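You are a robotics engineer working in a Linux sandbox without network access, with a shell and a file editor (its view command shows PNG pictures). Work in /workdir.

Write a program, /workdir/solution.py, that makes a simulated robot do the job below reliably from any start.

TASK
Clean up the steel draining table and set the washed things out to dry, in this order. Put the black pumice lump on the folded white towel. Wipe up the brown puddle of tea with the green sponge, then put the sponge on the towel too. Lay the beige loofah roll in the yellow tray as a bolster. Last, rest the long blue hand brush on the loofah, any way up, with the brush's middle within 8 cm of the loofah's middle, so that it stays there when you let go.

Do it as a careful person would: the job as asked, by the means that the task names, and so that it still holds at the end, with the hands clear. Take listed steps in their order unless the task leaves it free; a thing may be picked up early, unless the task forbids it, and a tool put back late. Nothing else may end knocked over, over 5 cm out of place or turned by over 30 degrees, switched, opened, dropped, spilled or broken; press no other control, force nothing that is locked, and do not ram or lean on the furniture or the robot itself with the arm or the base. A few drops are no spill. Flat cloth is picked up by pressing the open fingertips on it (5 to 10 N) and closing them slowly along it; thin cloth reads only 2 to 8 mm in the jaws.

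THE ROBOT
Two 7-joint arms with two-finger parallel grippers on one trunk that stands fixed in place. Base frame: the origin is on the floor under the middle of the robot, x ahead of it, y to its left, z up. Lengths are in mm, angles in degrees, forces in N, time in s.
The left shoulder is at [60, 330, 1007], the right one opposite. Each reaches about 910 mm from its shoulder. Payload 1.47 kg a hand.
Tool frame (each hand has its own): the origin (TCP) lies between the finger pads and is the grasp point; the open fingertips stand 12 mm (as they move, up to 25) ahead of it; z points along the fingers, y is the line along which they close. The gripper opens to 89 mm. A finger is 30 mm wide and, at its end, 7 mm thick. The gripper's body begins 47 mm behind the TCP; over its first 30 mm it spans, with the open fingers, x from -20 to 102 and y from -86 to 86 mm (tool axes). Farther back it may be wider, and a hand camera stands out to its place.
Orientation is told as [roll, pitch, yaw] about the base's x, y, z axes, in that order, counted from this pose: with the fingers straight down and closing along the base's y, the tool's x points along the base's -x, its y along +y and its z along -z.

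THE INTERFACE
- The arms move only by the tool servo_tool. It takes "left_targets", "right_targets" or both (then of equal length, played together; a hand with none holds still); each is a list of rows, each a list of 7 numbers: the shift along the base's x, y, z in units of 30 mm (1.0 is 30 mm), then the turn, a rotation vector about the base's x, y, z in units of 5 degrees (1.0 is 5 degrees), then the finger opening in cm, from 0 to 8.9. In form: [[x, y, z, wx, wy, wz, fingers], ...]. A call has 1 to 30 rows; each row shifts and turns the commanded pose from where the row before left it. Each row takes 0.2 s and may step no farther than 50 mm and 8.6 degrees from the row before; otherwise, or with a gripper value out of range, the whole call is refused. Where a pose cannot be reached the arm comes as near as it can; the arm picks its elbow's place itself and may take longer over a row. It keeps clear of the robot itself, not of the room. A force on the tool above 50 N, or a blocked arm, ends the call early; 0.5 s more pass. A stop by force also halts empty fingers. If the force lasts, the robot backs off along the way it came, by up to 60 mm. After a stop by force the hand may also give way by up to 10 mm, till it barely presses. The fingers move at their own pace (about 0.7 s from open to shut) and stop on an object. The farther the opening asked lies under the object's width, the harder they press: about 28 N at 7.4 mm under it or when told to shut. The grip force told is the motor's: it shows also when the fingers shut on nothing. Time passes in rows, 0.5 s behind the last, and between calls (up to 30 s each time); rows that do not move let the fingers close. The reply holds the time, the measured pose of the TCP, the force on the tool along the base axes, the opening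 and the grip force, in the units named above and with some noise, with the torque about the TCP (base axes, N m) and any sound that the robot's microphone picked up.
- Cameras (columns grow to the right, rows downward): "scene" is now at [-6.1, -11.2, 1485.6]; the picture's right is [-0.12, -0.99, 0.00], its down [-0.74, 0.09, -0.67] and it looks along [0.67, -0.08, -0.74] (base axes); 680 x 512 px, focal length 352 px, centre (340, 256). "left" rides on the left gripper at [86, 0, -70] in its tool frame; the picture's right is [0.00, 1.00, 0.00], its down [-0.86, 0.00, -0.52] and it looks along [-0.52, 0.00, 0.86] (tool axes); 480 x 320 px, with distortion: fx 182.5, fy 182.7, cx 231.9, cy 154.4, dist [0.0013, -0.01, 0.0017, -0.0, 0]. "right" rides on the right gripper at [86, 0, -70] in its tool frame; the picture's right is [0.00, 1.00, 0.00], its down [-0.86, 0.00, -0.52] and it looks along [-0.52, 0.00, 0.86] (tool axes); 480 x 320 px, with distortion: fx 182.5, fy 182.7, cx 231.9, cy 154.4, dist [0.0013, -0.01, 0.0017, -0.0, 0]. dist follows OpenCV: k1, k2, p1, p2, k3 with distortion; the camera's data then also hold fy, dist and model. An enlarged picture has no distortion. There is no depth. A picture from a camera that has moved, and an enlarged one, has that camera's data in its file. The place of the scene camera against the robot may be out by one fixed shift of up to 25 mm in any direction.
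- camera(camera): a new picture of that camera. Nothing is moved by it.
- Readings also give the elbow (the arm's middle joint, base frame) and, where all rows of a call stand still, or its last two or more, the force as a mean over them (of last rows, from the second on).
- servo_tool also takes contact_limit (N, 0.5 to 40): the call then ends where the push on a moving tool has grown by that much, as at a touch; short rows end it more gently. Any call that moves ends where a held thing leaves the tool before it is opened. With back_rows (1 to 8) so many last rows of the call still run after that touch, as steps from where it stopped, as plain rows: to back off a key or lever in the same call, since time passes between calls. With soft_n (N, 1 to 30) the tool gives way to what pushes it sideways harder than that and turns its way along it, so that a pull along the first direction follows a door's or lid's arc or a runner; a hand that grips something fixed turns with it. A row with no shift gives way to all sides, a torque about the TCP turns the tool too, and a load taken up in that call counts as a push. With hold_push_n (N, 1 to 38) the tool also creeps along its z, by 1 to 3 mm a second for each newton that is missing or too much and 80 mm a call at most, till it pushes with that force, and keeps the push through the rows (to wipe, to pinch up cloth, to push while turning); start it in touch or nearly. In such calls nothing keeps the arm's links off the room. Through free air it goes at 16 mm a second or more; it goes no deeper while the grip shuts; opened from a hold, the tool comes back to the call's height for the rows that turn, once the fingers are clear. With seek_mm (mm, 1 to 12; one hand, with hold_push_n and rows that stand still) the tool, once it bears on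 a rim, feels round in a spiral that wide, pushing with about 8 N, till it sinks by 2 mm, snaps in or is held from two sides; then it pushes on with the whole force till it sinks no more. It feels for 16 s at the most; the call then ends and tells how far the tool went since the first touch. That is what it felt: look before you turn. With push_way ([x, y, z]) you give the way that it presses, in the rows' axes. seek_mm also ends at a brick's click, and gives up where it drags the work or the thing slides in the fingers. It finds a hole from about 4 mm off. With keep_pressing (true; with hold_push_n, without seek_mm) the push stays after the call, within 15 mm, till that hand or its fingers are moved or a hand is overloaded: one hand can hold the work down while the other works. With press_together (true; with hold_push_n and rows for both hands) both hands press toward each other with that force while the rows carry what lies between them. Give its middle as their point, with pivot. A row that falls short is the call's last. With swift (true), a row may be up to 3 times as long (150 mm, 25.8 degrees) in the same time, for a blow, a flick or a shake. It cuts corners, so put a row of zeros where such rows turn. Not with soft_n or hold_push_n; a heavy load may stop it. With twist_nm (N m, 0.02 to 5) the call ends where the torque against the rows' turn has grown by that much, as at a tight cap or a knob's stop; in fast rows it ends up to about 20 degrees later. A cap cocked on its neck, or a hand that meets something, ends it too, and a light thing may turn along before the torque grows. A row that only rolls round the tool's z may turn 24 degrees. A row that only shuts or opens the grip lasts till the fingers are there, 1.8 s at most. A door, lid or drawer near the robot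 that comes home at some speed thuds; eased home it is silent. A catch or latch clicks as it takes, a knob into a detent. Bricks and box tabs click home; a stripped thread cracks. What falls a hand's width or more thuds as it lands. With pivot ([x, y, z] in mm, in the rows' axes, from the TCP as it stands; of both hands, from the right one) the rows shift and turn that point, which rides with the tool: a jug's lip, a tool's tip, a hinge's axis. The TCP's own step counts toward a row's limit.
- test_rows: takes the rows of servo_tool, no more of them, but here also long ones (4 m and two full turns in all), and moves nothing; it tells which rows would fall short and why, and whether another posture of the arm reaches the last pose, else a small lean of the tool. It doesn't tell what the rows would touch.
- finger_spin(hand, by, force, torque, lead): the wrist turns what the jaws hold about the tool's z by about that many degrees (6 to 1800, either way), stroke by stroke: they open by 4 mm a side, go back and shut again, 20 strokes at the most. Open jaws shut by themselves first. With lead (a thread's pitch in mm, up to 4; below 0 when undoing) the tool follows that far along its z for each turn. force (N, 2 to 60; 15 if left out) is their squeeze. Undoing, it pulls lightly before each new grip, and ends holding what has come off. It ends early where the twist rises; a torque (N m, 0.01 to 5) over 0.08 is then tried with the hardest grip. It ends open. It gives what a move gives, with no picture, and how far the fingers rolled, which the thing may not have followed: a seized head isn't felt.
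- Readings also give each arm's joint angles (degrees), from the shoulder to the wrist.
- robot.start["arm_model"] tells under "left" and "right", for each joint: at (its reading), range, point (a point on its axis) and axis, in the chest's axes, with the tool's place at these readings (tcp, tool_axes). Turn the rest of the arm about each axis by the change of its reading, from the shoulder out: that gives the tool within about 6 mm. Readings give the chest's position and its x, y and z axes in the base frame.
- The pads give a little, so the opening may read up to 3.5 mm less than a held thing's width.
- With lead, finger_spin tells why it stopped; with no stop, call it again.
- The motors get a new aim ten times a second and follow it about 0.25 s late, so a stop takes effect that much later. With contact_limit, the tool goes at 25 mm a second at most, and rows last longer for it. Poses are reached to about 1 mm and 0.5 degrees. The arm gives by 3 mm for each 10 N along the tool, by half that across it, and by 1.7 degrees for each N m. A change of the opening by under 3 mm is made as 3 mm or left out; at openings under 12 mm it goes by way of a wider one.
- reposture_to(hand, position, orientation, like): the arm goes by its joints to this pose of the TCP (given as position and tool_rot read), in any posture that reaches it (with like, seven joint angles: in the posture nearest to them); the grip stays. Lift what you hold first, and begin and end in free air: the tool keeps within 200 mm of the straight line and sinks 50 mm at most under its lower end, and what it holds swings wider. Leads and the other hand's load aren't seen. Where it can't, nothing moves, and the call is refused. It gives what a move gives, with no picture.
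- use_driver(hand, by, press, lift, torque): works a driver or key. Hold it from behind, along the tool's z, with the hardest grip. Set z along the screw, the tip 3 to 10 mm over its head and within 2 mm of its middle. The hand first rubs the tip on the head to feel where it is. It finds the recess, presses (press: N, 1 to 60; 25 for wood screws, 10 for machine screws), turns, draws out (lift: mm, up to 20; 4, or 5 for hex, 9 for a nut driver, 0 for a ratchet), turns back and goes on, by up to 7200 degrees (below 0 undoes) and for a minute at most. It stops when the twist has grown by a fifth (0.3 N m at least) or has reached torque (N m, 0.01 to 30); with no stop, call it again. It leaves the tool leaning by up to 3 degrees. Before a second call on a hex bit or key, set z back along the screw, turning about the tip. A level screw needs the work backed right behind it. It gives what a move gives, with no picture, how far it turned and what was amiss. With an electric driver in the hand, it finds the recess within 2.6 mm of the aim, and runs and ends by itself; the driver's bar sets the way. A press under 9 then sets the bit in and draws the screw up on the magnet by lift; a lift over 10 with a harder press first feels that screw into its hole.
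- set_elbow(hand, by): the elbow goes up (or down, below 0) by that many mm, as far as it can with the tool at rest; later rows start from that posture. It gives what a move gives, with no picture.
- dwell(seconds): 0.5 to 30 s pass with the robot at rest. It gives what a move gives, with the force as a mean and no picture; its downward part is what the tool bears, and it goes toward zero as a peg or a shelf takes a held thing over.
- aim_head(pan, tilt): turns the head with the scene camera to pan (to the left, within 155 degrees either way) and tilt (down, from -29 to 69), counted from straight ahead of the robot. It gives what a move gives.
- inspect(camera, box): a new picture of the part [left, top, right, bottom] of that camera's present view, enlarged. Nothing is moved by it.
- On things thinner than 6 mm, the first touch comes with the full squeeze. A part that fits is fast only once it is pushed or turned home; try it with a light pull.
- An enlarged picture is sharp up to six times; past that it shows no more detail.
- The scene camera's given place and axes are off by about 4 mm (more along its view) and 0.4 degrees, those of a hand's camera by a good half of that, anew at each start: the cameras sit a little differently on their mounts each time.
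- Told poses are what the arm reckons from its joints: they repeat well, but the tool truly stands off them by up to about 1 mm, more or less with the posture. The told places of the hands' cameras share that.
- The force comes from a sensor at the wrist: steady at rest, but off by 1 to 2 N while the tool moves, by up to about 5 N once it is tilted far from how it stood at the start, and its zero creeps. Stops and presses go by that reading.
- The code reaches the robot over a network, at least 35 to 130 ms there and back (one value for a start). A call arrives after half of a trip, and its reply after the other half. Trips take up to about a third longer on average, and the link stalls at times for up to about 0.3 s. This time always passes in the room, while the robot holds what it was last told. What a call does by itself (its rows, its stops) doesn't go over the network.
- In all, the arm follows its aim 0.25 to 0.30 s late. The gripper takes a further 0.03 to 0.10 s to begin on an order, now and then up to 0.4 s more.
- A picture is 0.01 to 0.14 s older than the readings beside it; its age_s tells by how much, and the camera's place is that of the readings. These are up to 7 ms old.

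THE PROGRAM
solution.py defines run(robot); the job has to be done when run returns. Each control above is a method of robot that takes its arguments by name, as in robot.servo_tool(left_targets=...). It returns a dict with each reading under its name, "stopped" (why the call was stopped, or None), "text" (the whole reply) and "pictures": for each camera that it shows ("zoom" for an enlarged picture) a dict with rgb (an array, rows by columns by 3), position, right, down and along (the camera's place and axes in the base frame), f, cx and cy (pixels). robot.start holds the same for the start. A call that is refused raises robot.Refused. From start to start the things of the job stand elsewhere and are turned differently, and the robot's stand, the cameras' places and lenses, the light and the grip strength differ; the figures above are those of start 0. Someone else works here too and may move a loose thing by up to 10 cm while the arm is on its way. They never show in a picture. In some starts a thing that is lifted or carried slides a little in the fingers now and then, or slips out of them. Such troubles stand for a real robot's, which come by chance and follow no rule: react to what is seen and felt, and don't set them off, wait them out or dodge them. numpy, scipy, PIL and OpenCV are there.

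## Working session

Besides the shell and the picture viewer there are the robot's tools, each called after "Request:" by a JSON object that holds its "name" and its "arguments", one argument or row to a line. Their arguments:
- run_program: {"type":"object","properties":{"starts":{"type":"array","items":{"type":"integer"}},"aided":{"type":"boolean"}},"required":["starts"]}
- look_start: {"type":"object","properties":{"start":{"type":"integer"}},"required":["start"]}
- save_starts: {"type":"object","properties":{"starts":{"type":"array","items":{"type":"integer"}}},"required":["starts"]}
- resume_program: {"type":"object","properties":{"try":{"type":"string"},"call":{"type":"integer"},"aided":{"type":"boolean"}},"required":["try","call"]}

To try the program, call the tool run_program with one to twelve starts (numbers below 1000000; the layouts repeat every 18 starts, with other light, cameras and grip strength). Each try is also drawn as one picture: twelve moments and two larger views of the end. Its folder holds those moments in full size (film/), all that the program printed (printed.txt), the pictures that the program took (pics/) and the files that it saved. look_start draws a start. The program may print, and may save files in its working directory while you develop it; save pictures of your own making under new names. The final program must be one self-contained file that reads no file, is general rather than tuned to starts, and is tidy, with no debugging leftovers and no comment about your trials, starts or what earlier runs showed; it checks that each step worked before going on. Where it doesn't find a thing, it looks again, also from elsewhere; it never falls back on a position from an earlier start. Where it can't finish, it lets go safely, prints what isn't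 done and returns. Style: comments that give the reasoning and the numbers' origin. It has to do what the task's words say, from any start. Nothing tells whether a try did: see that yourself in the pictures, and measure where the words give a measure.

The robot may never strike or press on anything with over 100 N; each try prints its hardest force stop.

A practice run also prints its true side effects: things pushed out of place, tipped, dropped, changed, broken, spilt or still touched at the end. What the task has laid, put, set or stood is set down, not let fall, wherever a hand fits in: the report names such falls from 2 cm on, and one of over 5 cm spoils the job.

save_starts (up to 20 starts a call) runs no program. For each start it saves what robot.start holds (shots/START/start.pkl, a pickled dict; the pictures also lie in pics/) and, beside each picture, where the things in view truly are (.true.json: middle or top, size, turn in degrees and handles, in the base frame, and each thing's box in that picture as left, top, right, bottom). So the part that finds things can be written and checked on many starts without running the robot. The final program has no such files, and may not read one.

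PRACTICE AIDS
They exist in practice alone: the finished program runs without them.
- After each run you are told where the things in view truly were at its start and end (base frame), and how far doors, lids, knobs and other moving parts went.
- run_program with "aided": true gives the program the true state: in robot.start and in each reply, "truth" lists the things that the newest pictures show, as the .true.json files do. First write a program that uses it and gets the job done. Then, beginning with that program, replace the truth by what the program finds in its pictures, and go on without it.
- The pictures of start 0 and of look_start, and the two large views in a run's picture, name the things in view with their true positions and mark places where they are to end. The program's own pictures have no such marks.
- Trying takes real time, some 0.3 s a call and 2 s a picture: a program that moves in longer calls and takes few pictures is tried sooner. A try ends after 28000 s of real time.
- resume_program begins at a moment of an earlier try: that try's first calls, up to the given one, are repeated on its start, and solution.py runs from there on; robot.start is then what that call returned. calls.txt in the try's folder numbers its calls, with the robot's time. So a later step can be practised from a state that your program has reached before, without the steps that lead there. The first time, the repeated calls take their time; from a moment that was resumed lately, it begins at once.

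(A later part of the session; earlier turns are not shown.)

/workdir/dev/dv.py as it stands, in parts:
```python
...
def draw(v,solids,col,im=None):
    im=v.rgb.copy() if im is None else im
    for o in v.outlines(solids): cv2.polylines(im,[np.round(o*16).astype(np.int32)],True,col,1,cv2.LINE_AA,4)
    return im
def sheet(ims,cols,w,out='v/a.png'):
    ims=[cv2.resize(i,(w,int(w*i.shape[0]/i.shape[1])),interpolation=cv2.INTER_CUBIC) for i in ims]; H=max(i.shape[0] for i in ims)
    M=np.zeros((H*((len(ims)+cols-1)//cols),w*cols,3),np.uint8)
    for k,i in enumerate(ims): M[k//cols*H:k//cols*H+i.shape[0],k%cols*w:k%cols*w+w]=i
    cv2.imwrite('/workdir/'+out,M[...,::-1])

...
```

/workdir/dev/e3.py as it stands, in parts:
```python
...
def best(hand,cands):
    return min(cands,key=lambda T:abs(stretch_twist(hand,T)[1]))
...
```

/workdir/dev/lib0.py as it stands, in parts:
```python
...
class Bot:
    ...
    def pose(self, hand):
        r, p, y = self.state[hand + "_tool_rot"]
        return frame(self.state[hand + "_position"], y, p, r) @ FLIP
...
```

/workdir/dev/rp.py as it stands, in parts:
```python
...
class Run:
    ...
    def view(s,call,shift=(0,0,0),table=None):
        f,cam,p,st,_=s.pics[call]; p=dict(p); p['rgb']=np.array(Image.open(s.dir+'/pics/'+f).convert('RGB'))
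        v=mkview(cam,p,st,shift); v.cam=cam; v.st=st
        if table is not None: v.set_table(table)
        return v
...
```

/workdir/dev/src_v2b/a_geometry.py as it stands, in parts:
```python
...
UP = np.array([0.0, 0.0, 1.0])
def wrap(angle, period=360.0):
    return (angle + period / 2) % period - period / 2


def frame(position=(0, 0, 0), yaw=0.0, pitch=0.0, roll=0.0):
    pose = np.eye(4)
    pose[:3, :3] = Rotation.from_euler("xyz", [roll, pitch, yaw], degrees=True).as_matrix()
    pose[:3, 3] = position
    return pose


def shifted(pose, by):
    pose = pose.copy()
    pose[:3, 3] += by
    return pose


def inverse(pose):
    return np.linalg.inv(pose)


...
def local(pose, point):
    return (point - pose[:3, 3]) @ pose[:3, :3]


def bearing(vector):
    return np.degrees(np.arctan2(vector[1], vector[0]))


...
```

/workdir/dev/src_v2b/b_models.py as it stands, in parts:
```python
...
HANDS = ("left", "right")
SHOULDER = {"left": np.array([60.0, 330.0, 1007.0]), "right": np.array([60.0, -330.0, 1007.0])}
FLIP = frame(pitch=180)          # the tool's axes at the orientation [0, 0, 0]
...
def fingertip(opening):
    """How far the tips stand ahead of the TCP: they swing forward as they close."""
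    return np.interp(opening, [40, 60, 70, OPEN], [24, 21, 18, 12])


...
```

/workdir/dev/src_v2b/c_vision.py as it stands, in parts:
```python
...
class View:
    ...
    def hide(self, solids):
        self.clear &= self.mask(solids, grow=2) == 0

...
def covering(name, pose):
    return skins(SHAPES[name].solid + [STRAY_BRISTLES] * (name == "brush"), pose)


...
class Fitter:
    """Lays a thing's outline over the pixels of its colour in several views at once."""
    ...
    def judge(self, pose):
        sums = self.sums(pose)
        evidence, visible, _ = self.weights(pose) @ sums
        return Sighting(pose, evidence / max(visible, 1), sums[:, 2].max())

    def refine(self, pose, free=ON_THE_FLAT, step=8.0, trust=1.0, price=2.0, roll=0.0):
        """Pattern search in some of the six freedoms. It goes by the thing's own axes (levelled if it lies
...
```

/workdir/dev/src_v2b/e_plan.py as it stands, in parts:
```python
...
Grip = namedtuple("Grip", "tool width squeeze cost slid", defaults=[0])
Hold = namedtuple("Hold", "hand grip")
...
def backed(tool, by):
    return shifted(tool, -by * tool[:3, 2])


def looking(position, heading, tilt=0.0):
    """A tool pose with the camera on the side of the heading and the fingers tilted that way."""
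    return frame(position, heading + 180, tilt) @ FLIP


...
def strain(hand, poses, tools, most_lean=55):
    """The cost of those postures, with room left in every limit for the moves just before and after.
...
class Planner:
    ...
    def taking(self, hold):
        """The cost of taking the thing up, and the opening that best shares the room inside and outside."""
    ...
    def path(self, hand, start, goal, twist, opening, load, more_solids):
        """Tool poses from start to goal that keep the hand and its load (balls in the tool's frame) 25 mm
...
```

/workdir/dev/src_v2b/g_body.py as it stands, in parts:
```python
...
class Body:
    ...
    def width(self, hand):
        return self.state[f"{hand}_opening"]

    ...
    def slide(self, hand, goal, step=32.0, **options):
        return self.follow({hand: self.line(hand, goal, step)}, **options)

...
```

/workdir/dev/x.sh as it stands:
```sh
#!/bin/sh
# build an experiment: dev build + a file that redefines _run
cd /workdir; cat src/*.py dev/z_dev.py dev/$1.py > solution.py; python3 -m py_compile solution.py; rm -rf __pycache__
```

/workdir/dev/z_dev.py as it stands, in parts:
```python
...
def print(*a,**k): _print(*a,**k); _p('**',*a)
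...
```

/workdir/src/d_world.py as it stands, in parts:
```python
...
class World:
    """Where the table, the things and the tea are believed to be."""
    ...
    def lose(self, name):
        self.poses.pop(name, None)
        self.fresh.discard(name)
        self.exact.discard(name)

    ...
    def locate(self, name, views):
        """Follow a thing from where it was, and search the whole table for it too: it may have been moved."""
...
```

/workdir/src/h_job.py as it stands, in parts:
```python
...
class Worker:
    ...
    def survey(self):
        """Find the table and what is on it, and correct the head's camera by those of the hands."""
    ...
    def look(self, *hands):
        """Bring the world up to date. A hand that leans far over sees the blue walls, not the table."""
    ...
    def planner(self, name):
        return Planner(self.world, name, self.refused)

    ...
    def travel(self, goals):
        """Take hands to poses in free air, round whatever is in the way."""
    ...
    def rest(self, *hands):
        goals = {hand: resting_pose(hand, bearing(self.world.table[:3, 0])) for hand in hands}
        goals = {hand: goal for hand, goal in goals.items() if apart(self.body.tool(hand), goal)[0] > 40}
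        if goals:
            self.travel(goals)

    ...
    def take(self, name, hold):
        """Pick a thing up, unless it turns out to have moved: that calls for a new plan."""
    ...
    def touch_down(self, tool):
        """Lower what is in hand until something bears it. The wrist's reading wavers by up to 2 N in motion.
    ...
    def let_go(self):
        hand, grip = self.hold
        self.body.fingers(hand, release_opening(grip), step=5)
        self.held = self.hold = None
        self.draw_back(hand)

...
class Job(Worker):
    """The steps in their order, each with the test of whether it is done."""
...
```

View /workdir/v/a.png

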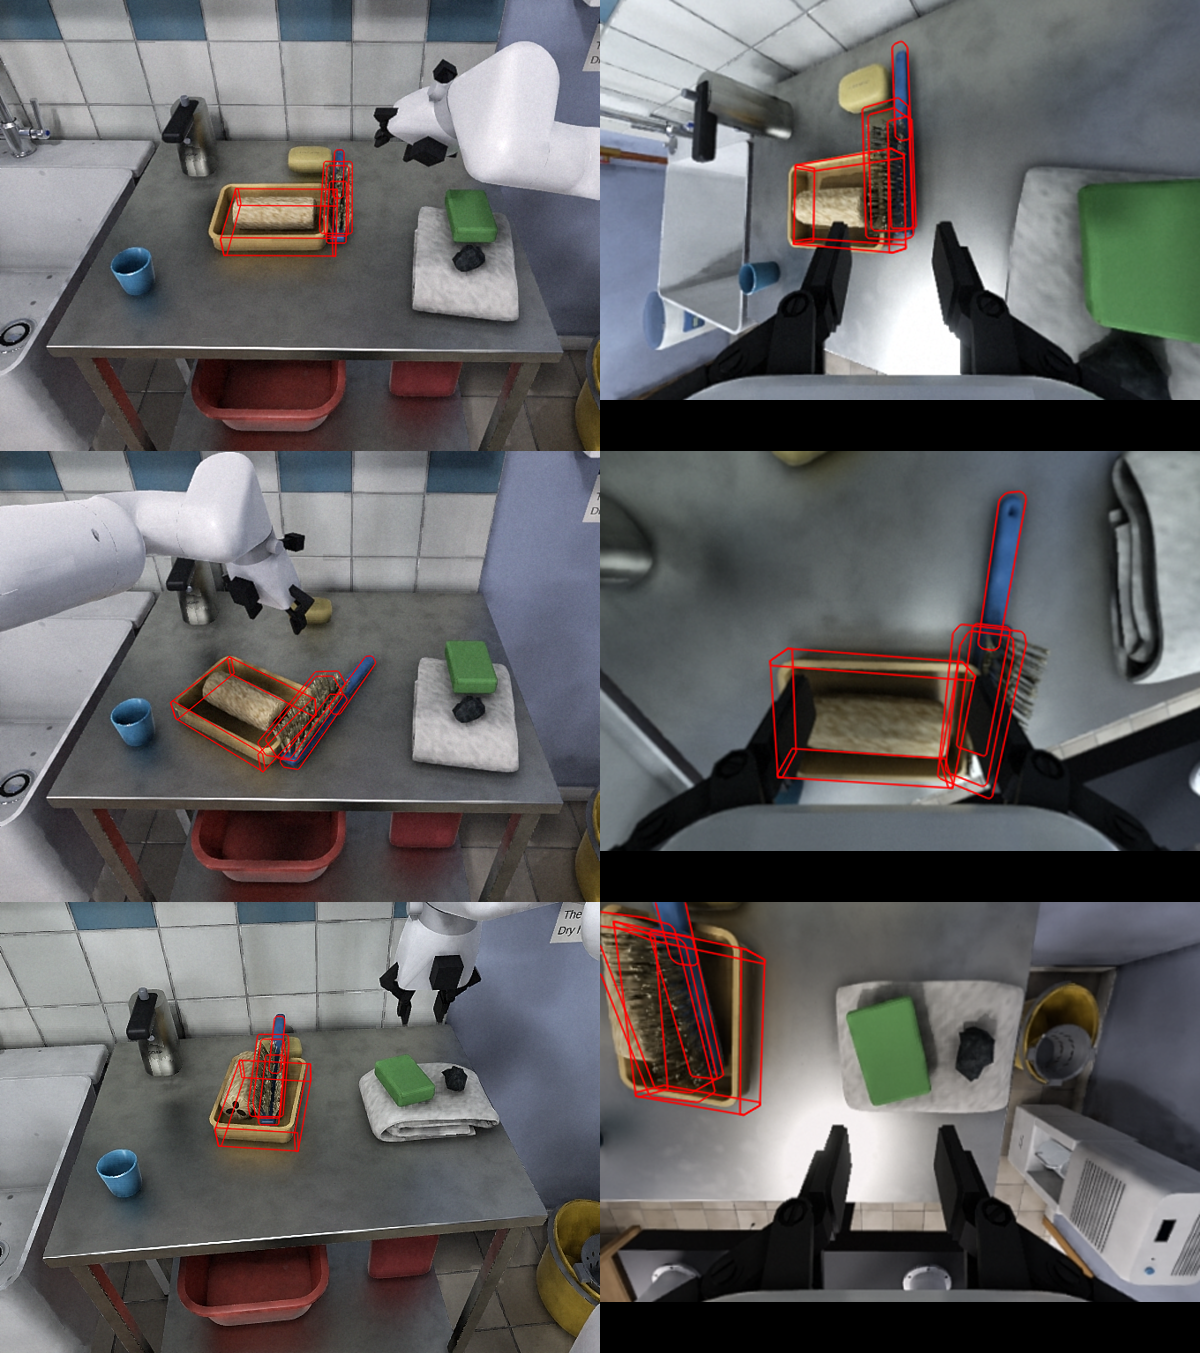

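```bash
cd /workdir && cat dev/t14.py; cat > dev/t35.py <<'E'
exec(open('/workdir/dev/rp.py').read())
def go(n,name,lo,hi):
    r=Run(n)
    for L in r.R['looks']:
        if not lo<=L['call']<=hi or name not in L['poses']: continue
        calls=L['calls'] if 'exam' in L else range(L['call']+1,L['call']+1+L['n'])
        V=[r.view(c,L['shift'],L['table']) for c in calls]
        if L.get('held'):
            for v in V: v.hide(covering(L['held'],L['after'][L['held']]))
        F=Fitter(name,V,L['after']); a=F.judge(L['poses'][name]); b=F.refine(a.pose); T=L['truth'].get(name)
        print(n,L['call'],len(V),'old fit %.2f seen %.2f'%a[1:],'new %.2f %.2f'%b[1:],'err',(a.pose[:2,3]-T[0][:2]).round(),(b.pose[:2,3]-T[0][:2]).round())
go('046_start107','tray',95,135); go('046_start102','tray',100,150); go('046_start105','tray',85,105); go('046_start104','tray',80,170)
r=Run('046_start107')
for i in (106,108,109,110): print(i,r.log[i-1][2].get('right_wrist_force'),r.log[i-1][2].get('right_moment'))
E
python3 dev/t35.py;  f(){ awk -v a=$2 -v b=$3 '{n=substr($0,2,3)+0; if(n>=a&&n<=b)print}' runs/$1/trace.txt | grep -v "fingers.*0\.[0-9] N" | sed 's/ soa[^ ]*//; s/ dis[^ ]*//; s/ cup[^ ]*//; s/ bru[^ ]*//; s/ loo[^ ]*//;s/ tra[^ ]*//' | cut -c1-170; }; f 046_start100 8 130 | grep -v "see . spo[?]* tow[?]* pum[?]*$"
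```

```text
# replay all recorded looks with the present World.update, carrying the belief along; print errors
exec(open('/workdir/dev/rp.py').read())
import time
def replay(n,lo=0,hi=9999,show=True):
    r=Run(n); w=None; prev=None
    for L in r.looks:
        if 'after' not in L or not lo<=L['call']<=hi: continue
        _,V=r.look(L['call']+1)
        if w is None: w=World(L['table']); w.poses=dict(L['poses'])
        for nm in list(w.poses):
            if nm not in L['poses']: w.lose(nm)
        if prev and prev['held'] and prev['held']!=L['held'] and prev['held'] in L['poses']: w.poses[prev['held']]=L['poses'][prev['held']]
        if L['held']:
            w.poses[L['held']]=L['after'][L['held']]
            for v in V: v.hide(covering(L['held'],w.poses[L['held']]))
        t=time.time(); w.update(V,L['held']); out=[]
        for nm in SHAPES:
            if nm not in w.poses: out.append(nm[:3]+'--'); continue
            P=w.poses[nm]; tag=nm[:3]+('#' if nm==L['held'] else '' if nm in w.fresh else '?')+('!' if nm in w.exact else '')
            if nm in L['truth']:
                T=L['truth'][nm]; d=P[:3,3]-T[0]; dy=wrap(bearing(P[:3,0])-T[1],SHAPES[nm].period) if nm!='cup' else 0
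                if np.abs(d).max()>5 or abs(dy)>(4 if nm!='pumice' else 14): tag+='(%.0f,%.0f,%.0f|%.0f)'%(*d,dy)
            out.append(tag)
        print(L['call']+1,len(V),' '.join(out),'%.1fs'%(time.time()-t)); prev=L
if __name__=='__main__':
    a=sys.argv[1:]; replay(a[0],*map(int,a[1:]))
046_start107 97 2 old fit 0.76 seen 0.72 new 0.81 0.71 err [-6. -1.] [ 0. -1.]
046_start107 102 2 old fit 0.86 seen 0.68 new 0.86 0.68 err [ 0. -1.] [-0. -1.]
046_start107 113 2 old fit 0.87 seen 0.54 new 0.90 0.63 err [  0. -17.] [-0.  2.]
046_start107 123 3 old fit 0.80 seen 0.52 new 0.82 0.57 err [  0. -17.] [ 0. -4.]
046_start107 124 2 old fit 0.74 seen 0.55 new 0.74 0.56 err [  0. -17.] [ 1. -6.]
046_start107 132 2 old fit -1.00 seen 0.98 new 0.61 0.77 err [-109.  -64.] [115.  24.]
046_start107 135 2 old fit 0.00 seen 0.00 new 0.00 0.00 err [323.  41.] [323.  41.]
046_start102 101 2 old fit 0.88 seen 0.67 new 0.88 0.67 err [-2. -1.] [-3. -1.]
046_start102 104 2 old fit 0.86 seen 0.76 new 0.87 0.77 err [-2. -1.] [-4.  1.]
046_start102 119 1 old fit 0.50 seen 0.68 new 0.64 0.70 err [-15.  -7.] [-33.   8.]
046_start102 124 1 old fit 0.50 seen 0.69 new 0.64 0.70 err [-15.  -7.] [-31.   8.]
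046_start102 126 2 old fit 0.13 seen 0.74 new 0.32 0.71 err [-15.  -7.] [-0.  2.]
046_start102 130 2 old fit 0.42 seen 0.50 new 0.72 0.46 err [-15.  -7.] [-1.  2.]
046_start102 139 3 old fit 0.57 seen 0.50 new 0.82 0.47 err [-15.  -7.] [-3.  3.]
046_start102 139 2 old fit 0.60 seen 0.60 new 0.74 0.63 err [-15.  -7.] [-33.   8.]
046_start102 143 2 old fit 0.37 seen 0.52 new 0.77 0.49 err [-15.  -7.] [-2.  3.]
046_start102 146 2 old fit 0.26 seen 0.49 new 0.67 0.44 err [-15.  -7.] [-4.  2.]
046_start102 148 2 old fit 0.26 seen 0.49 new 0.67 0.43 err [-15.  -7.] [-2.  2.]
046_start105 85 2 old fit 0.85 seen 1.00 new 0.86 1.00 err [2. 3.] [3. 5.]
046_start105 93 2 old fit 0.84 seen 0.66 new 0.92 0.66 err [2. 3.] [-1.  3.]
046_start105 99 2 old fit 0.75 seen 0.76 new 0.81 0.76 err [2. 3.] [3. 2.]
046_start105 102 2 old fit 0.77 seen 0.75 new 0.79 0.76 err [5. 1.] [1. 4.]
046_start104 80 2 old fit 0.91 seen 1.00 new 0.92 1.00 err [2. 2.] [-7.  4.]
046_start104 85 2 old fit 0.90 seen 1.00 new 0.90 1.00 err [2. 2.] [2. 2.]
046_start104 93 2 old fit 0.92 seen 0.74 new 0.93 0.75 err [2. 1.] [0. 1.]
046_start104 100 2 old fit 0.87 seen 0.70 new 0.89 0.69 err [2. 1.] [ 3. -1.]
046_start104 106 2 old fit 0.82 seen 0.71 new 0.90 0.71 err [ 3. -2.] [-3.  2.]
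046_start104 117 2 old fit 0.63 seen 0.69 new 0.78 0.72 err [ -1. -16.] [-3.  4.]
046_start104 127 3 old fit 0.77 seen 0.69 new 0.85 0.71 err [ -1. -16.] [ 2. -1.]
046_start104 131 2 old fit 0.68 seen 0.69 new 0.89 0.72 err [ -1. -16.] [-2.  2.]
046_start104 144 1 old fit 0.00 seen 0.06 new 0.81 0.07 err [ -1. -16.] [-24.   1.]
046_start104 155 2 old fit 0.73 seen 0.69 new 0.92 0.70 err [ -1. -16.] [-2.  2.]
046_start104 162 2 old fit 0.67 seen 0.53 new 0.90 0.50 err [ -1. -16.] [2. 0.]
046_start104 166 1 old fit 0.69 seen 0.53 new 0.83 0.66 err [ -1. -16.] [-36.   2.]
106 [-0.1, 0.2, 0.4] [-0.05, 0.02, -0.01]
108 [-0.6, 0.5, 0.7] [-0.04, 0.04, 0.02]
109 [-0.2, 0.1, -1.9] [-0.03, 0.11, 0.01]
110 [-0.1, 0.4, 0.6] [-0.1, 0.03, -0.04]
[ 10  19.8]   see 3 spo tow(5,-0,0|1) pum
[ 12  27.1]   see 1 spo tow(5,-0,0|1) pum
[ 12  27.1]   tea [(1017, -206, 50)]
[ 12  27.1] route pumice 1.4 R[x0 w46 lean15 st540 tw75 b106] towel R[x0 w46 lean15 st350 tw-6 b130] (218,-587,928)
[ 16  36.7]   see 2 spo tow?(5,-0,0|1) pum
[ 20  46.4]   fingers right 25 -> 40.2, 28.1 N (568,-53,888)
[ 21  48.6] ** INJECTED wrong belief of towel by 44
[ 21  48.6] route pumice 0.1 R[x0 w46 lean15 st508 tw97 b100] towel R[x0 w46 lean15 st366 tw0 b129] (194,-621,928)
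[ 21  48.6] ** Trying again: the rows must be a list of 1 to 30 entries.
[ 23  48.6]   see 2 spo tow?(-15,-39,0|-7) pum#(-0,1,0|0)
[ 23  48.6] route pumice 0.1 R[x0 w46 lean15 st522 tw98 b105] towel R[x0 w46 lean15 st366 tw0 b129] (194,-621,928)
[ 27  59.1]   see 2 spo tow?(-15,-39,0|-7) pum#(0,-3,0|0)
[ 30  66.8]   touch gap 1.2
[ 34  72.2]   see 2 spo tow?(-15,-39,0|-7) pum(-77,14,-1|0)->[193, -618, 929]
[ 36  76.2]   see 1 spo tow?(-15,-39,0|-7) pum?(-77,14,-1|0)
[ 39  81.5]   see 2 spo tow?(-15,-39,0|-7) pum?(-77,14,-1|0)
[ 43  91.0]   see 2 spo tow?(-15,-39,0|-7) pum
[ 47 100.0]   see 2 spo tow?(-15,-39,0|-7) pum?
[ 51 110.2]   see 2 spo tow?(-15,-39,0|-7) pum(0,-7,-1|0)
[ 51 110.2] route pumice 0.7 R[x1 w39 lean15 st370 tw-10 b129] towel R[x1 w39 lean15 st367 tw5 b129] (194,-621,928)
[ 54 117.0]   see 2 spo tow?(-15,-39,0|-7) pum(3,-14,-1|0)
[ 58 126.9]   fingers right 25 -> 48.3, 27.8 N (197,-633,943)
[ 60 130.9] ** Trying again: the right hand got no proper hold.
[ 62 130.9]   see 2 spo tow?(-15,-39,0|-7) pum
[ 64 136.0]   see 1 spo tow?(-15,-39,0|-7) pum?
[ 67 141.2]   see 2 spo tow?(-15,-39,0|-7) pum?
[ 71 150.5]   see 2 spo tow?(-15,-39,0|-7) pum
[ 75 159.3]   see 2 spo tow?(-15,-39,0|-7) pum?
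[ 79 169.0]   see 2 spo tow?(-15,-39,0|-7) pum
[ 79 169.0] route pumice 0.7 R[x-7 w39 lean15 st374 tw-8 b129] towel R[x-7 w39 lean15 st372 tw5 b129] (194,-621,928)
[ 82 175.6]   see 2 spo tow?(-15,-39,0|-7) pum(4,-10,-1|0)
[ 86 185.3]   fingers right 25 -> 43.8, 27.9 N (200,-634,943)
[ 87 187.5] route pumice 0.1 R[x-7 w39 lean15 st378 tw-8 b129] towel R[x-7 w39 lean15 st372 tw5 b129] (194,-621,928)
[ 90 189.3]   see 2 spo tow?(-15,-39,0|-7) pum#(6,-8,-1|0)
[ 93 196.5]   touch gap 0.1
[ 97 203.2]   see 2 spo tow?(-15,-39,0|-7) pum(6,-14,-1|0)->[187, -613, 929]
[ 99 206.9]   see 1 spo tow?(-15,-39,0|-7) pum?(6,-14,-1|0)
[102 212.2]   see 2 spo tow?(-15,-39,0|-7) pum?(6,-14,-1|0)
[106 221.4]   see 2 spo tow?(-15,-39,0|-7) pum(6,-14,-1|0)
[110 230.2]   see 2 spo tow?(-15,-39,0|-7) pum?(6,-14,-1|0)
[115 240.8]   see 2 spo tow?(-15,-39,0|-7) pum(6,-14,-1|0)
[115 240.8] ** INJECTED wrong belief of sponge by 75
[115 240.8] route sponge 1.5 R[x2 w66 lean15 st341 tw19 b122] towel R[x2 w66 lean15 st355 tw3 b130] (263,-555,930)
[118 247.7]   see 2 spo tow?(-15,-39,0|-7) pum?(6,-14,-1|0)
[120 253.3]   see 1 spo tow?(-15,-39,0|-7) pum?(6,-14,-1|0)
[123 258.3]   see 2 spo tow?(-15,-39,0|-7) pum?(6,-14,-1|0)
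[127 267.3]   see 2 spo tow?(-15,-39,0|-7) pum(6,-14,-1|0)
```

```bash
cd /workdir && cat > dev/t36.py <<'E'
exec(open('/workdir/dev/rp.py').read())
r=Run('046_start100'); ims=[]
for c in (12,33,36,42):
    LL=[l for l in r.looks if l['call']<c][-1]; v=r.view(c,LL['shift'],LL['table'])
    T=LL['truth']['towel']; P=frame(T[0],T[1]); F=Fitter('towel',[v],LL['after']); print(c,F.judge(P)[1:],F.judge(LL['after']['towel'])[1:])
    im=v.rgb.copy(); im[~v.clear]=(im[~v.clear]*0.6+np.array([0,60,0])).astype(np.uint8)
    ims.append(draw(v,covering('towel',LL['after']['towel']),(255,0,0),im))
sheet(ims,2,560)
E
python3 dev/t36.py; tail -1 runs/044_start82/trace.txt; grep -c "tow?" runs/044_start82/trace.txt;  grep -c " see " runs/044_start82/trace.txt; head -3 runs/046_start100/trace.txt | cut -c1-200
```

```text
12 (np.float64(0.841007705254766), np.float64(0.7542390797531547)) (np.float64(0.8258477744844828), np.float64(0.7839519054270888))
33 (np.float64(0.9786828704330028), np.float64(0.17653135205036627)) (np.float64(0.8623132452241977), np.float64(0.03092073265076353))
36 (np.float64(0.9366419524683399), np.float64(0.23862089962421346)) (np.float64(0.7389932118060027), np.float64(0.11468143187296416))
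42 (np.float64(0.8495681081040369), np.float64(0.37529062356979154)) (np.float64(0.8095496680492493), np.float64(0.22274760908177926))
[183 443.1] ** cpu 94 s, sim 443 s, 183 calls
25
31
[  0   0.0] ** inject {'sponge': 3, 'pumice': 2} ['towel', 'sponge']
[  7  13.3]   see 1 spo(12,-17,0|-4) cup(663,-158,888)4 bru(18,-28,0|0) tra(18,-16,0|-1) soa(25,-28,0|-1) dis(866,-389,938)-43 tow(16,-18,0|1) loo(22,-19,-0|3) pum(27,-16,0|0)
[ 10  19.8]   see 3 spo cup bru(2,-6,0|1) tra soa dis(8,-5,0|1) tow(5,-0,0|1) loo pum
```

View /workdir/v/a.png

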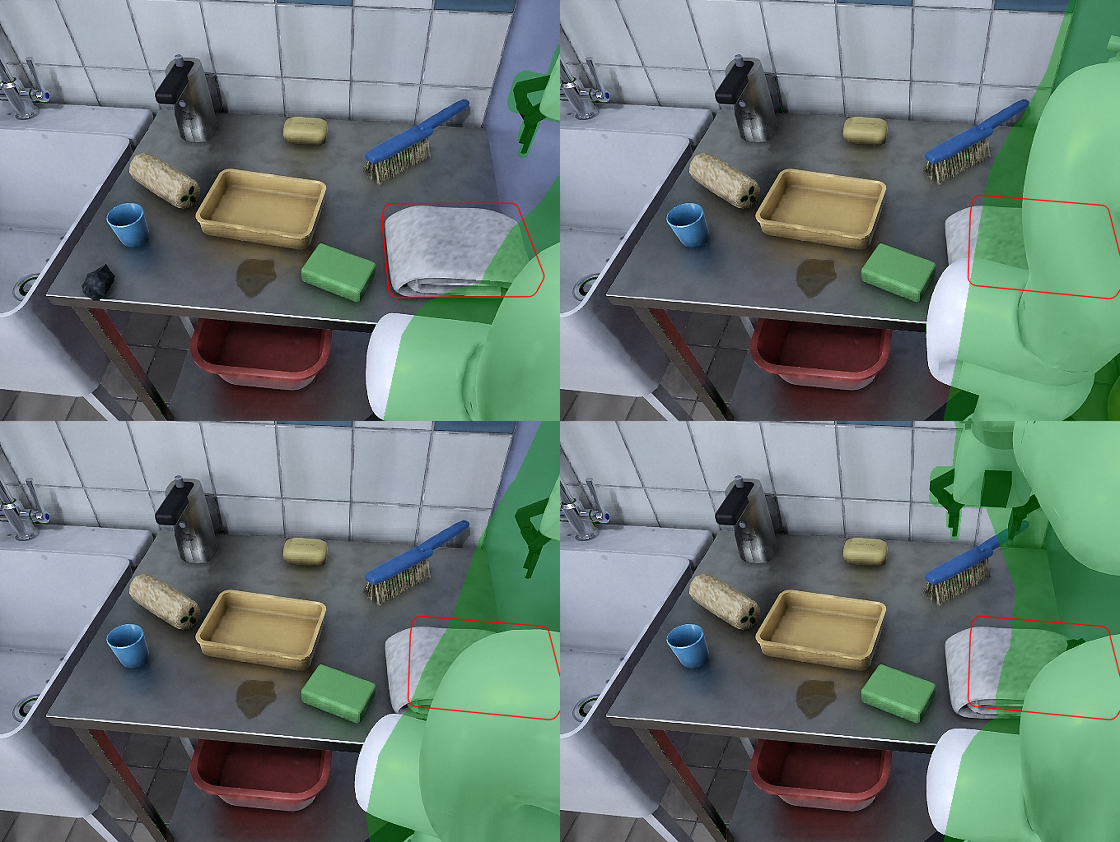

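```bash
cd /workdir && cat > dev/t37.py <<'E'
exec(open('/workdir/dev/rp.py').read())
for d in sorted(glob.glob('/workdir/runs/*/rec.pkl')):
    n=d.split('/')[-2]; s=int(n.split('start')[1])
    if s%18!=10: continue
    try: r=Run(n)
    except Exception as e: print(n,e); continue
    print(n,'start',r.R['start']['right_position'],r.R['start']['right_elbow'],r.R['start']['right_joint angles'])
    k=0
    for L in r.looks:
        if 'after' not in L or 'towel' not in L['after']: continue
        st=L['state']; rest=frame(SHOULDER['right'],bearing(L['table'][:3,0]))@np.array([280,-120,90,1])
        if np.linalg.norm(np.array(st['right_position'])-rest[:3])>45: continue
        v=r.view(L['call']+1,L['shift'],L['table']); T=L['truth'].get('towel'); P=frame(T[0],T[1]) if T else L['after']['towel']
        print('   ',L['call'],'seen %.2f'%Fitter('towel',[v],L['after']).judge(P).seen,st['right_elbow'],st['right_joint angles']); k+=1
        if k>=3: break
E
python3 dev/t37.py; grep -n "set_elbow" runs/046_start100/calls.txt | head -5; head -14 runs/046_start100/calls.txt | cut -c1-150
```

```text
039_start10 start [361.2, -394.2, 1113.4] [-2.0, -195.9, 1264.9] [-55.6, -38.4, 28.1, 121.3, 17.1, 93.5, 148.2]
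    12 seen 0.83 [-30.0, -244.9, 1278.0] [-48.9, -34.4, -13.4, 125.4, -7.4, 88.2, 5.2]
    34 seen 0.40 [-6.1, -232.9, 1279.9] [-58.7, -33.4, -6.5, 125.5, -3.7, 87.9, 1.2]
040_start10 start [361.2, -394.2, 1113.4] [-2.0, -195.9, 1264.9] [-55.6, -38.4, 28.1, 121.3, 17.1, 93.5, 148.2]
    12 seen 0.84 [-32.0, -245.1, 1277.2] [-48.4, -34.7, -13.6, 125.6, -7.7, 88.3, 5.0]
    34 seen 0.36 [-6.0, -230.2, 1280.1] [-59.4, -33.7, -6.2, 125.8, -3.3, 87.5, 0.7]
    36 seen 0.36 [-6.0, -230.2, 1280.1] [-59.4, -33.7, -6.2, 125.8, -3.3, 87.5, 0.6]
041_start64 start [408.8, -467.4, 1112.8] [45.1, -255.2, 1295.1] [-59.1, -22.9, 29.3, 112.2, 10.9, 88.1, 147.9]
    10 seen 0.99 [-42.2, -252.0, 1274.9] [-44.2, -35.3, -16.7, 125.5, -9.6, 88.6, 8.0]
    32 seen 0.61 [-16.2, -237.1, 1279.2] [-54.9, -33.9, -9.6, 125.6, -5.3, 87.9, 2.5]
    135 seen 0.70 [-38.9, -250.0, 1276.1] [-45.7, -35.0, -15.9, 125.3, -8.9, 88.8, 6.9]
044_start82 start [330.3, -435.3, 1122.1] [2.0, -187.9, 1262.1] [-60.0, -40.1, 23.9, 122.0, 15.1, 95.3, 140.0]
    11 seen 0.51 [-17.0, -236.9, 1279.2] [-54.5, -34.0, -9.8, 125.7, -5.3, 87.8, 3.0]
    34 seen 0.10 [5.9, -225.1, 1280.0] [-64.2, -33.4, -3.2, 125.7, -1.8, 87.6, -1.4]
    36 seen 0.10 [5.9, -225.1, 1280.0] [-64.2, -33.4, -3.1, 125.7, -1.8, 87.6, -1.4]
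046_start100 start [308.1, -416.0, 1155.8] [-5.9, -178.1, 1254.1] [-59.6, -43.1, 21.7, 117.9, 15.0, 102.7, 140.1]
    11 seen 0.75 [-34.9, -246.0, 1277.1] [-47.4, -34.9, -14.3, 125.7, -8.0, 88.2, 6.0]
    35 seen 0.24 [-5.0, -232.0, 1280.1] [-59.4, -33.4, -6.1, 125.5, -3.3, 87.9, 0.7]
    37 seen 0.24 [-5.0, -231.8, 1281.0] [-59.4, -33.3, -6.2, 125.4, -3.3, 87.9, 0.7]
5:5 13.3 s set_elbow
112:112 236.8 s set_elbow
147:147 310.0 s set_elbow
246:246 519.3 s set_elbow
256:256 543.9 s set_elbow
1 6.6 s servo_tool
2 8.0 s servo_tool
3 8.0 s camera
4 12.3 s servo_tool
5 13.3 s set_elbow
6 13.4 s camera
7 14.6 s inspect
8 19.8 s servo_tool
9 19.8 s camera
10 19.9 s camera
11 27.1 s servo_tool
12 27.2 s inspect
13 35.7 s servo_tool
14 36.7 s servo_tool
```

```bash
cd /workdir && cat > dev/e41.py <<'E'

def _run(rec):
    job=Job(rec); job.survey(); b=job.body; w=job.world; yaw=bearing(w.table[:3,0]); job.rest('left')
    print('shoulder in table frame',local(w.table,SHOULDER['right']).round())
    for x,y,z in ((280,-120,90),(340,-120,90),(390,-120,90),(340,-180,90),(390,-180,90),(390,-180,130),(280,-120,90)):
        job.travel({'right':frame(SHOULDER['right'],yaw)@looking((x,y,z),-20)})
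        b.state=rec.set_elbow(hand='right',by=120)
        v=job.view('scene')
        print(x,y,z,b.state['right_elbow'],b.state['right_joint angles'][:3],{n:round(float(Fitter(n,[v],w.poses).judge(w.poses[n]).seen),2) for n in ('towel','brush','soap','sponge')})
E
dev/x.sh e41
```

```text
(no output)
```

Request:
{"name": "run_program", "arguments": {
  "starts": [82,100],
  "aided": true
}}

```text
start 82: the program ran to its end; ended at 48 s after 32 calls; force stops 0; side effects: none; picture: runs/047_start82/film.png
truly, at the start (base frame, mm): pumice lump middle [569.0, -54.0, 874.0], turned 132.0 degrees; folded hand towel middle [243.0, -549.0, 887.0], turned -130.0 degrees; sponge middle [340.0, -368.0, 876.0]; loofah middle [713.0, -245.0, 891.0], turned 11.0 degrees; pocket finds tray inside top [538.0, -354.0, 864.0], turned -141.0 degrees; hand brush middle [497.0, -713.0, 899.0], turned 90.0 degrees; pocket finds tray middle [538.0, -354.0, 880.0], turned -141.0 degrees; dosing cup middle [640.0, -145.0, 888.0], turned 135.0 degrees
truly, at the end (base frame, mm): pumice lump middle [569.0, -54.0, 874.0], turned 132.0 degrees; folded hand towel middle [243.0, -549.0, 887.0], turned -130.0 degrees; sponge middle [340.0, -368.0, 876.0]; loofah middle [713.0, -245.0, 891.0], turned 11.0 degrees; pocket finds tray inside top [538.0, -354.0, 864.0], turned -141.0 degrees; hand brush middle [497.0, -713.0, 899.0], turned 90.0 degrees
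truly, parts that move: sensor soap dispenser power button slides from 0 (shut) to 3 (open) mm: -0 at the start, -0 to -0 on the way, -0 at the end; sensor soap dispenser pump rod slides from 0 (shut) to 13 (open) mm: -0 at the start, -0 to -0 on the way, -0 at the end
shoulder in table frame [-420. -260.  147.]
280 -120 90 [-29.0, -243.0, 1278.0] [-49.6, -34.4, -12.4] {'towel': 0.71, 'brush': 0.98, 'soap': 1.0, 'sponge': 1.0}
340 -120 90 [6.0, -287.1, 1296.9] [-47.7, -23.2, -12.6] {'towel': 0.47, 'brush': 0.98, 'soap': 1.0, 'sponge': 1.0}
390 -120 90 [38.0, -324.0, 1304.0] [-46.5, -13.8, -12.9] {'towel': 0.32, 'brush': 0.98, 'soap': 1.0, 'sponge': 1.0}
340 -180 90 [15.9, -305.0, 1299.9] [-49.7, -18.8, -18.7] {'towel': 0.34, 'brush': 0.98, 'soap': 1.0, 'sponge': 1.0}
390 -180 90 [44.9, -339.1, 1303.9] [-48.2, -10.3, -18.9] {'towel': 0.29, 'brush': 0.98, 'soap': 1.0, 'sponge': 1.0}
390 -180 130 [50.9, -345.9, 1304.2] [-47.9, -8.4, -19.0] {'towel': 0.28, 'brush': 0.98, 'soap': 1.0, 'sponge': 1.0}
280 -120 90 [-24.8, -242.0, 1277.9] [-50.8, -34.2, -11.7] {'towel': 0.67, 'brush': 0.98, 'soap': 1.0, 'sponge': 1.0}
cpu 6 s, sim 48 s, 32 calls

start 100: the program ran to its end; ended at 46 s after 32 calls; force stops 0; side effects: none; picture: runs/047_start100/film.png
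truly, at the start (base frame, mm): pumice lump middle [569.0, -54.0, 874.0], turned 132.0 degrees; folded hand towel middle [243.0, -549.0, 887.0], turned -130.0 degrees; sponge middle [340.0, -368.0, 876.0]; loofah middle [713.0, -245.0, 891.0], turned 11.0 degrees; pocket finds tray inside top [538.0, -354.0, 864.0], turned -141.0 degrees; hand brush middle [497.0, -713.0, 899.0], turned 90.0 degrees; pocket finds tray middle [538.0, -354.0, 880.0], turned -141.0 degrees
truly, at the end (base frame, mm): pumice lump middle [569.0, -54.0, 874.0], turned 132.0 degrees; folded hand towel middle [243.0, -549.0, 887.0], turned -130.0 degrees; sponge middle [340.0, -368.0, 876.0]; loofah middle [713.0, -245.0, 891.0], turned 11.0 degrees; pocket finds tray inside top [538.0, -354.0, 864.0], turned -141.0 degrees; hand brush middle [497.0, -713.0, 899.0], turned 90.0 degrees
truly, parts that move: sensor soap dispenser power button slides from 0 (shut) to 3 (open) mm: -0 at the start, -0 to -0 on the way, -0 at the end; sensor soap dispenser pump rod slides from 0 (shut) to 13 (open) mm: -0 at the start, -0 to -0 on the way, -0 at the end; fuse box cover turns from 0 (shut) to 110 (open) degrees: 0 at the start, 0 to 0 on the way, 0 at the end
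shoulder in table frame [-425. -261.  147.]
280 -120 90 [-34.1, -247.1, 1277.1] [-47.4, -34.5, -14.3] {'towel': 0.77, 'brush': 0.98, 'soap': 1.0, 'sponge': 1.0}
340 -120 90 [0.9, -290.1, 1296.2] [-45.4, -23.4, -14.8] {'towel': 0.5, 'brush': 0.98, 'soap': 1.0, 'sponge': 1.0}
390 -120 90 [33.9, -324.0, 1302.9] [-44.1, -14.3, -15.4] {'towel': 0.33, 'brush': 0.98, 'soap': 1.0, 'sponge': 1.0}
340 -180 90 [12.1, -306.0, 1300.0] [-47.3, -19.2, -20.8] {'towel': 0.36, 'brush': 0.98, 'soap': 1.0, 'sponge': 1.0}
390 -180 90 [43.1, -340.0, 1304.0] [-45.9, -10.3, -21.3] {'towel': 0.28, 'brush': 0.98, 'soap': 1.0, 'sponge': 1.0}
390 -180 130 [49.8, -346.9, 1303.8] [-45.6, -8.5, -21.6] {'towel': 0.27, 'brush': 0.98, 'soap': 1.0, 'sponge': 1.0}
280 -120 90 [-32.1, -246.0, 1277.0] [-48.1, -34.5, -14.0] {'towel': 0.75, 'brush': 0.98, 'soap': 1.0, 'sponge': 1.0}
cpu 6 s, sim 46 s, 32 calls
```

```bash
cd /workdir && cat > dev/e41.py <<'E'

def _run(rec):
    job=Job(rec); job.survey(); b=job.body; w=job.world; yaw=bearing(w.table[:3,0]); job.rest('left')
    for x,y,z in ((280,-120,90),(240,-120,90),(200,-120,90),(240,-60,90),(200,-160,90),(240,-120,140),(240,-120,90)):
        job.travel({'right':w.poses['towel']@frame((0,0,120))@inverse(frame(yaw=bearing(w.poses['towel'][:3,0])))@looking((0,0,0),-60,10)})
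        job.travel({'right':frame(SHOULDER['right'],yaw)@looking((x,y,z),-20)})
        v=job.view('scene')
        print(x,y,z,b.state['right_elbow'],b.state['right_joint angles'],{n:round(float(Fitter(n,[v],w.poses).judge(w.poses[n]).seen),2) for n in ('towel','brush')})
E
dev/x.sh e41
```

```text
(no output)
```

Request:
{"name": "run_program", "arguments": {
  "starts": [82],
  "aided": true
}}

```text
start 82: the program ran to its end; ended at 64 s after 34 calls; force stops 0; side effects: none; picture: runs/048_start82/film.png
truly, at the start (base frame, mm): pumice lump middle [569.0, -54.0, 874.0], turned 132.0 degrees; folded hand towel middle [243.0, -549.0, 887.0], turned -130.0 degrees; sponge middle [340.0, -368.0, 876.0]; loofah middle [713.0, -245.0, 891.0], turned 11.0 degrees; pocket finds tray inside top [538.0, -354.0, 864.0], turned -141.0 degrees; hand brush middle [497.0, -713.0, 899.0], turned 90.0 degrees; pocket finds tray middle [538.0, -354.0, 880.0], turned -141.0 degrees; dosing cup middle [640.0, -145.0, 888.0], turned 135.0 degrees
truly, at the end (base frame, mm): pumice lump middle [569.0, -54.0, 874.0], turned 132.0 degrees; folded hand towel middle [243.0, -549.0, 887.0], turned -130.0 degrees; sponge middle [340.0, -368.0, 876.0]; loofah middle [713.0, -245.0, 891.0], turned 11.0 degrees; pocket finds tray inside top [538.0, -354.0, 864.0], turned -141.0 degrees; hand brush middle [497.0, -713.0, 899.0], turned 90.0 degrees
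truly, parts that move: sensor soap dispenser power button slides from 0 (shut) to 3 (open) mm: -0 at the start, -0 to -0 on the way, -0 at the end; sensor soap dispenser pump rod slides from 0 (shut) to 13 (open) mm: -0 at the start, -0 to -0 on the way, -0 at the end
280 -120 90 [-19.9, -237.0, 1278.0] [-53.7, -34.2, -10.4, 125.8, -5.9, 87.8, 3.3] {'towel': 0.65, 'brush': 0.97}
240 -120 90 [-40.1, -208.9, 1260.0] [-54.1, -41.7, -11.5, 129.9, -7.5, 90.8, 2.5] {'towel': 0.78, 'brush': 0.97}
200 -120 90 [-6.9, -162.9, 1244.1] [-69.4, -47.2, -4.1, 133.3, -3.0, 94.0, -7.0] {'towel': 0.0, 'brush': 0.97}
240 -60 90 [-24.1, -184.0, 1252.1] [-60.0, -44.6, 0.1, 132.3, 0.4, 92.3, 5.8] {'towel': 0.29, 'brush': 0.97}
200 -160 90 [-22.0, -184.1, 1252.9] [-64.4, -44.2, -12.1, 131.1, -8.2, 92.5, -7.6] {'towel': 0.47, 'brush': 0.97}
240 -120 140 [-11.1, -209.9, 1269.8] [-61.7, -38.0, -6.2, 120.0, -3.7, 97.5, -1.6] {'towel': 0.31, 'brush': 0.97}
240 -120 90 [-16.1, -197.1, 1262.0] [-62.5, -41.0, -6.4, 130.2, -3.7, 90.2, -2.1] {'towel': 0.32, 'brush': 0.98}
cpu 7 s, sim 64 s, 34 calls
```

```bash
cd /workdir && cat > dev/t38.py <<'E'
exec(open('/workdir/dev/rp.py').read())
for d in sorted(glob.glob('/workdir/runs/04[0146]_*')):
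    n=os.path.basename(d); r=Run(n); L=r.looks[0]; T=L['truth'].get('towel')
    if not T: continue
    calls=[c for c in r.pics if c<=L['call']][-3:]
    V=[r.view(c,L['shift'],L['table']) for c in calls]
    P=frame(T[0],T[1]); V[0].hide(covering('towel',shifted(P,-50*L['table'][:3,1])))
    w=World(L['table']); w.poses={k:p for k,p in L['poses'].items() if k not in('towel','pumice')}
    w.locate('towel',V[:1]); a='towel' in w.poses; w.lose('towel')
    w.locate('towel',V); Q=w.poses.get('towel')
    print(n,a,None if Q is None else ((Q[:2,3]-T[0][:2]).round(),round(wrap(bearing(Q[:3,0])-T[1],180))))
E
python3 dev/t38.py
```

```text
040_start10 False (array([-6., 10.]), -2)
040_start14 False (array([-33.,  18.]), -15)
040_start2 False None
041_start36 False (array([-3., 13.]), -1)
041_start41 False (array([-13.,  -5.]), -1)
041_start49 False (array([-11.,  -2.]), 0)
041_start64 False (array([-3.,  7.]), -1)
044_start72 False (array([-2., 27.]), 1)
044_start73 False (array([-12.,  -5.]), 2)
044_start74 False None
044_start75 False None
044_start77 False (array([-10.,  -6.]), -2)
044_start81 False (array([-18.,  11.]), -11)
044_start82 False (array([-2., 11.]), 0)
044_start83 False (array([-17.,   2.]), -2)
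044_start85 False (array([-9., -6.]), 1)
044_start86 False None
044_start87 False None
044_start88 False (array([-15.,   1.]), -2)
046_start100 False (array([-4., 11.]), -5)
046_start101 False (array([-11.,  -1.]), 1)
046_start102 False (array([-2.,  7.]), 0)
046_start103 False (array([-13.,  -9.]), 1)
046_start104 False None
046_start105 False None
046_start106 False (array([-17.,  -1.]), -4)
046_start107 False (array([-9., -3.]), 1)
```

```bash
cd /workdir && echo loofah; cat runs/04[0-6]_*/trace.txt | grep -o "fingers [a-z]* 52 -> [0-9.]*" | awk '{print $5}' | sort -n | uniq -c | tr '\n' ';'; echo; echo brush; cat runs/04[0-6]_*/trace.txt | grep -o "fingers [a-z]* 26 -> [0-9.]*" | awk '{print $5}' | sort -n | uniq -c | tr '\n' ';'; echo; echo brush side; cat runs/04[0-6]_*/trace.txt | grep -o "fingers [a-z]* 53 -> [0-9.]*" | awk '{print $5}' | sort -n | uniq -c | tr '\n' ';'; echo; grep -n from_head src/*; cat > dev/e42.py <<'E'

def _run(rec):
    job=Job(rec); job.survey(); b=job.body; w=job.world; job.rest(*HANDS)
    for x in (-42,-70):
        job.look(); P=w.poses['brush']; best=None
        for yaw,tilt in product((0,180),(0,12,22,32)):
            depth=9; pad=10*np.cos(np.radians(tilt))+15*abs(np.sin(np.radians(tilt)))-depth
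            tool=backed(frame((x,0,19.5-0.068*x))@frame(pad*UP,yaw,tilt)@FLIP,fingertip(22)-10)
            g=Grip(tool,22,12,0); c=strain('right',P[None],tool[None])[0,0]+job.planner('brush').taking(Hold('right',g))[0]+tilt/20
            if best is None or c<best[0]: best=c,g
        print('cost',best[0])
        for _ in range(3):
            if not job.held: job.take('brush',Hold('right',best[1]))
        for k in range(3):
            job.look('right'); T=[t for t in b.robot.camera(camera='scene')['truth'] if 'brush' in t['name']][0]
            print(x,b.width('right'),b.state['right_grasp_force'],T['centre'],T.get('tilt'),w.poses['brush'][:3,3].round(),b.state['right_moment'],b.state['right_wrist_force'])
            if k<2: b.slide('right',shifted(b.tool('right'),np.array([-60,0,40])*(1 if k==0 else -1)))
        job.touch_down(P@best[1].tool); job.let_go()
E
dev/x.sh e42
```

```text
loofah
      1 60.5;      4 60.7;      6 60.8;      6 60.9;      1 61.0;      7 61.1;     16 61.2;      4 61.3;      1 61.5;      3 61.6;      1 63.5;      1 64.4;
brush
      1 25.2;      1 25.5;      5 25.9;      1 26.2;      1 26.5;      1 28.0;      1 35.5;      1 35.7;      4 35.8;      9 35.9;     57 36.0;     23 36.1;      3 36.3;      1 38.7;
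brush side
      1 60.7;      1 60.9;      1 61.2;      1 61.9;
src/c_vision.py:13:    def __init__(self, picture, in_the_way, from_head, shift=(0, 0, 0)):
src/c_vision.py:14:        self.from_head = from_head
src/d_world.py:54:            usable = [view for view in views if view.from_head or name not in HEAD_ONLY]
```

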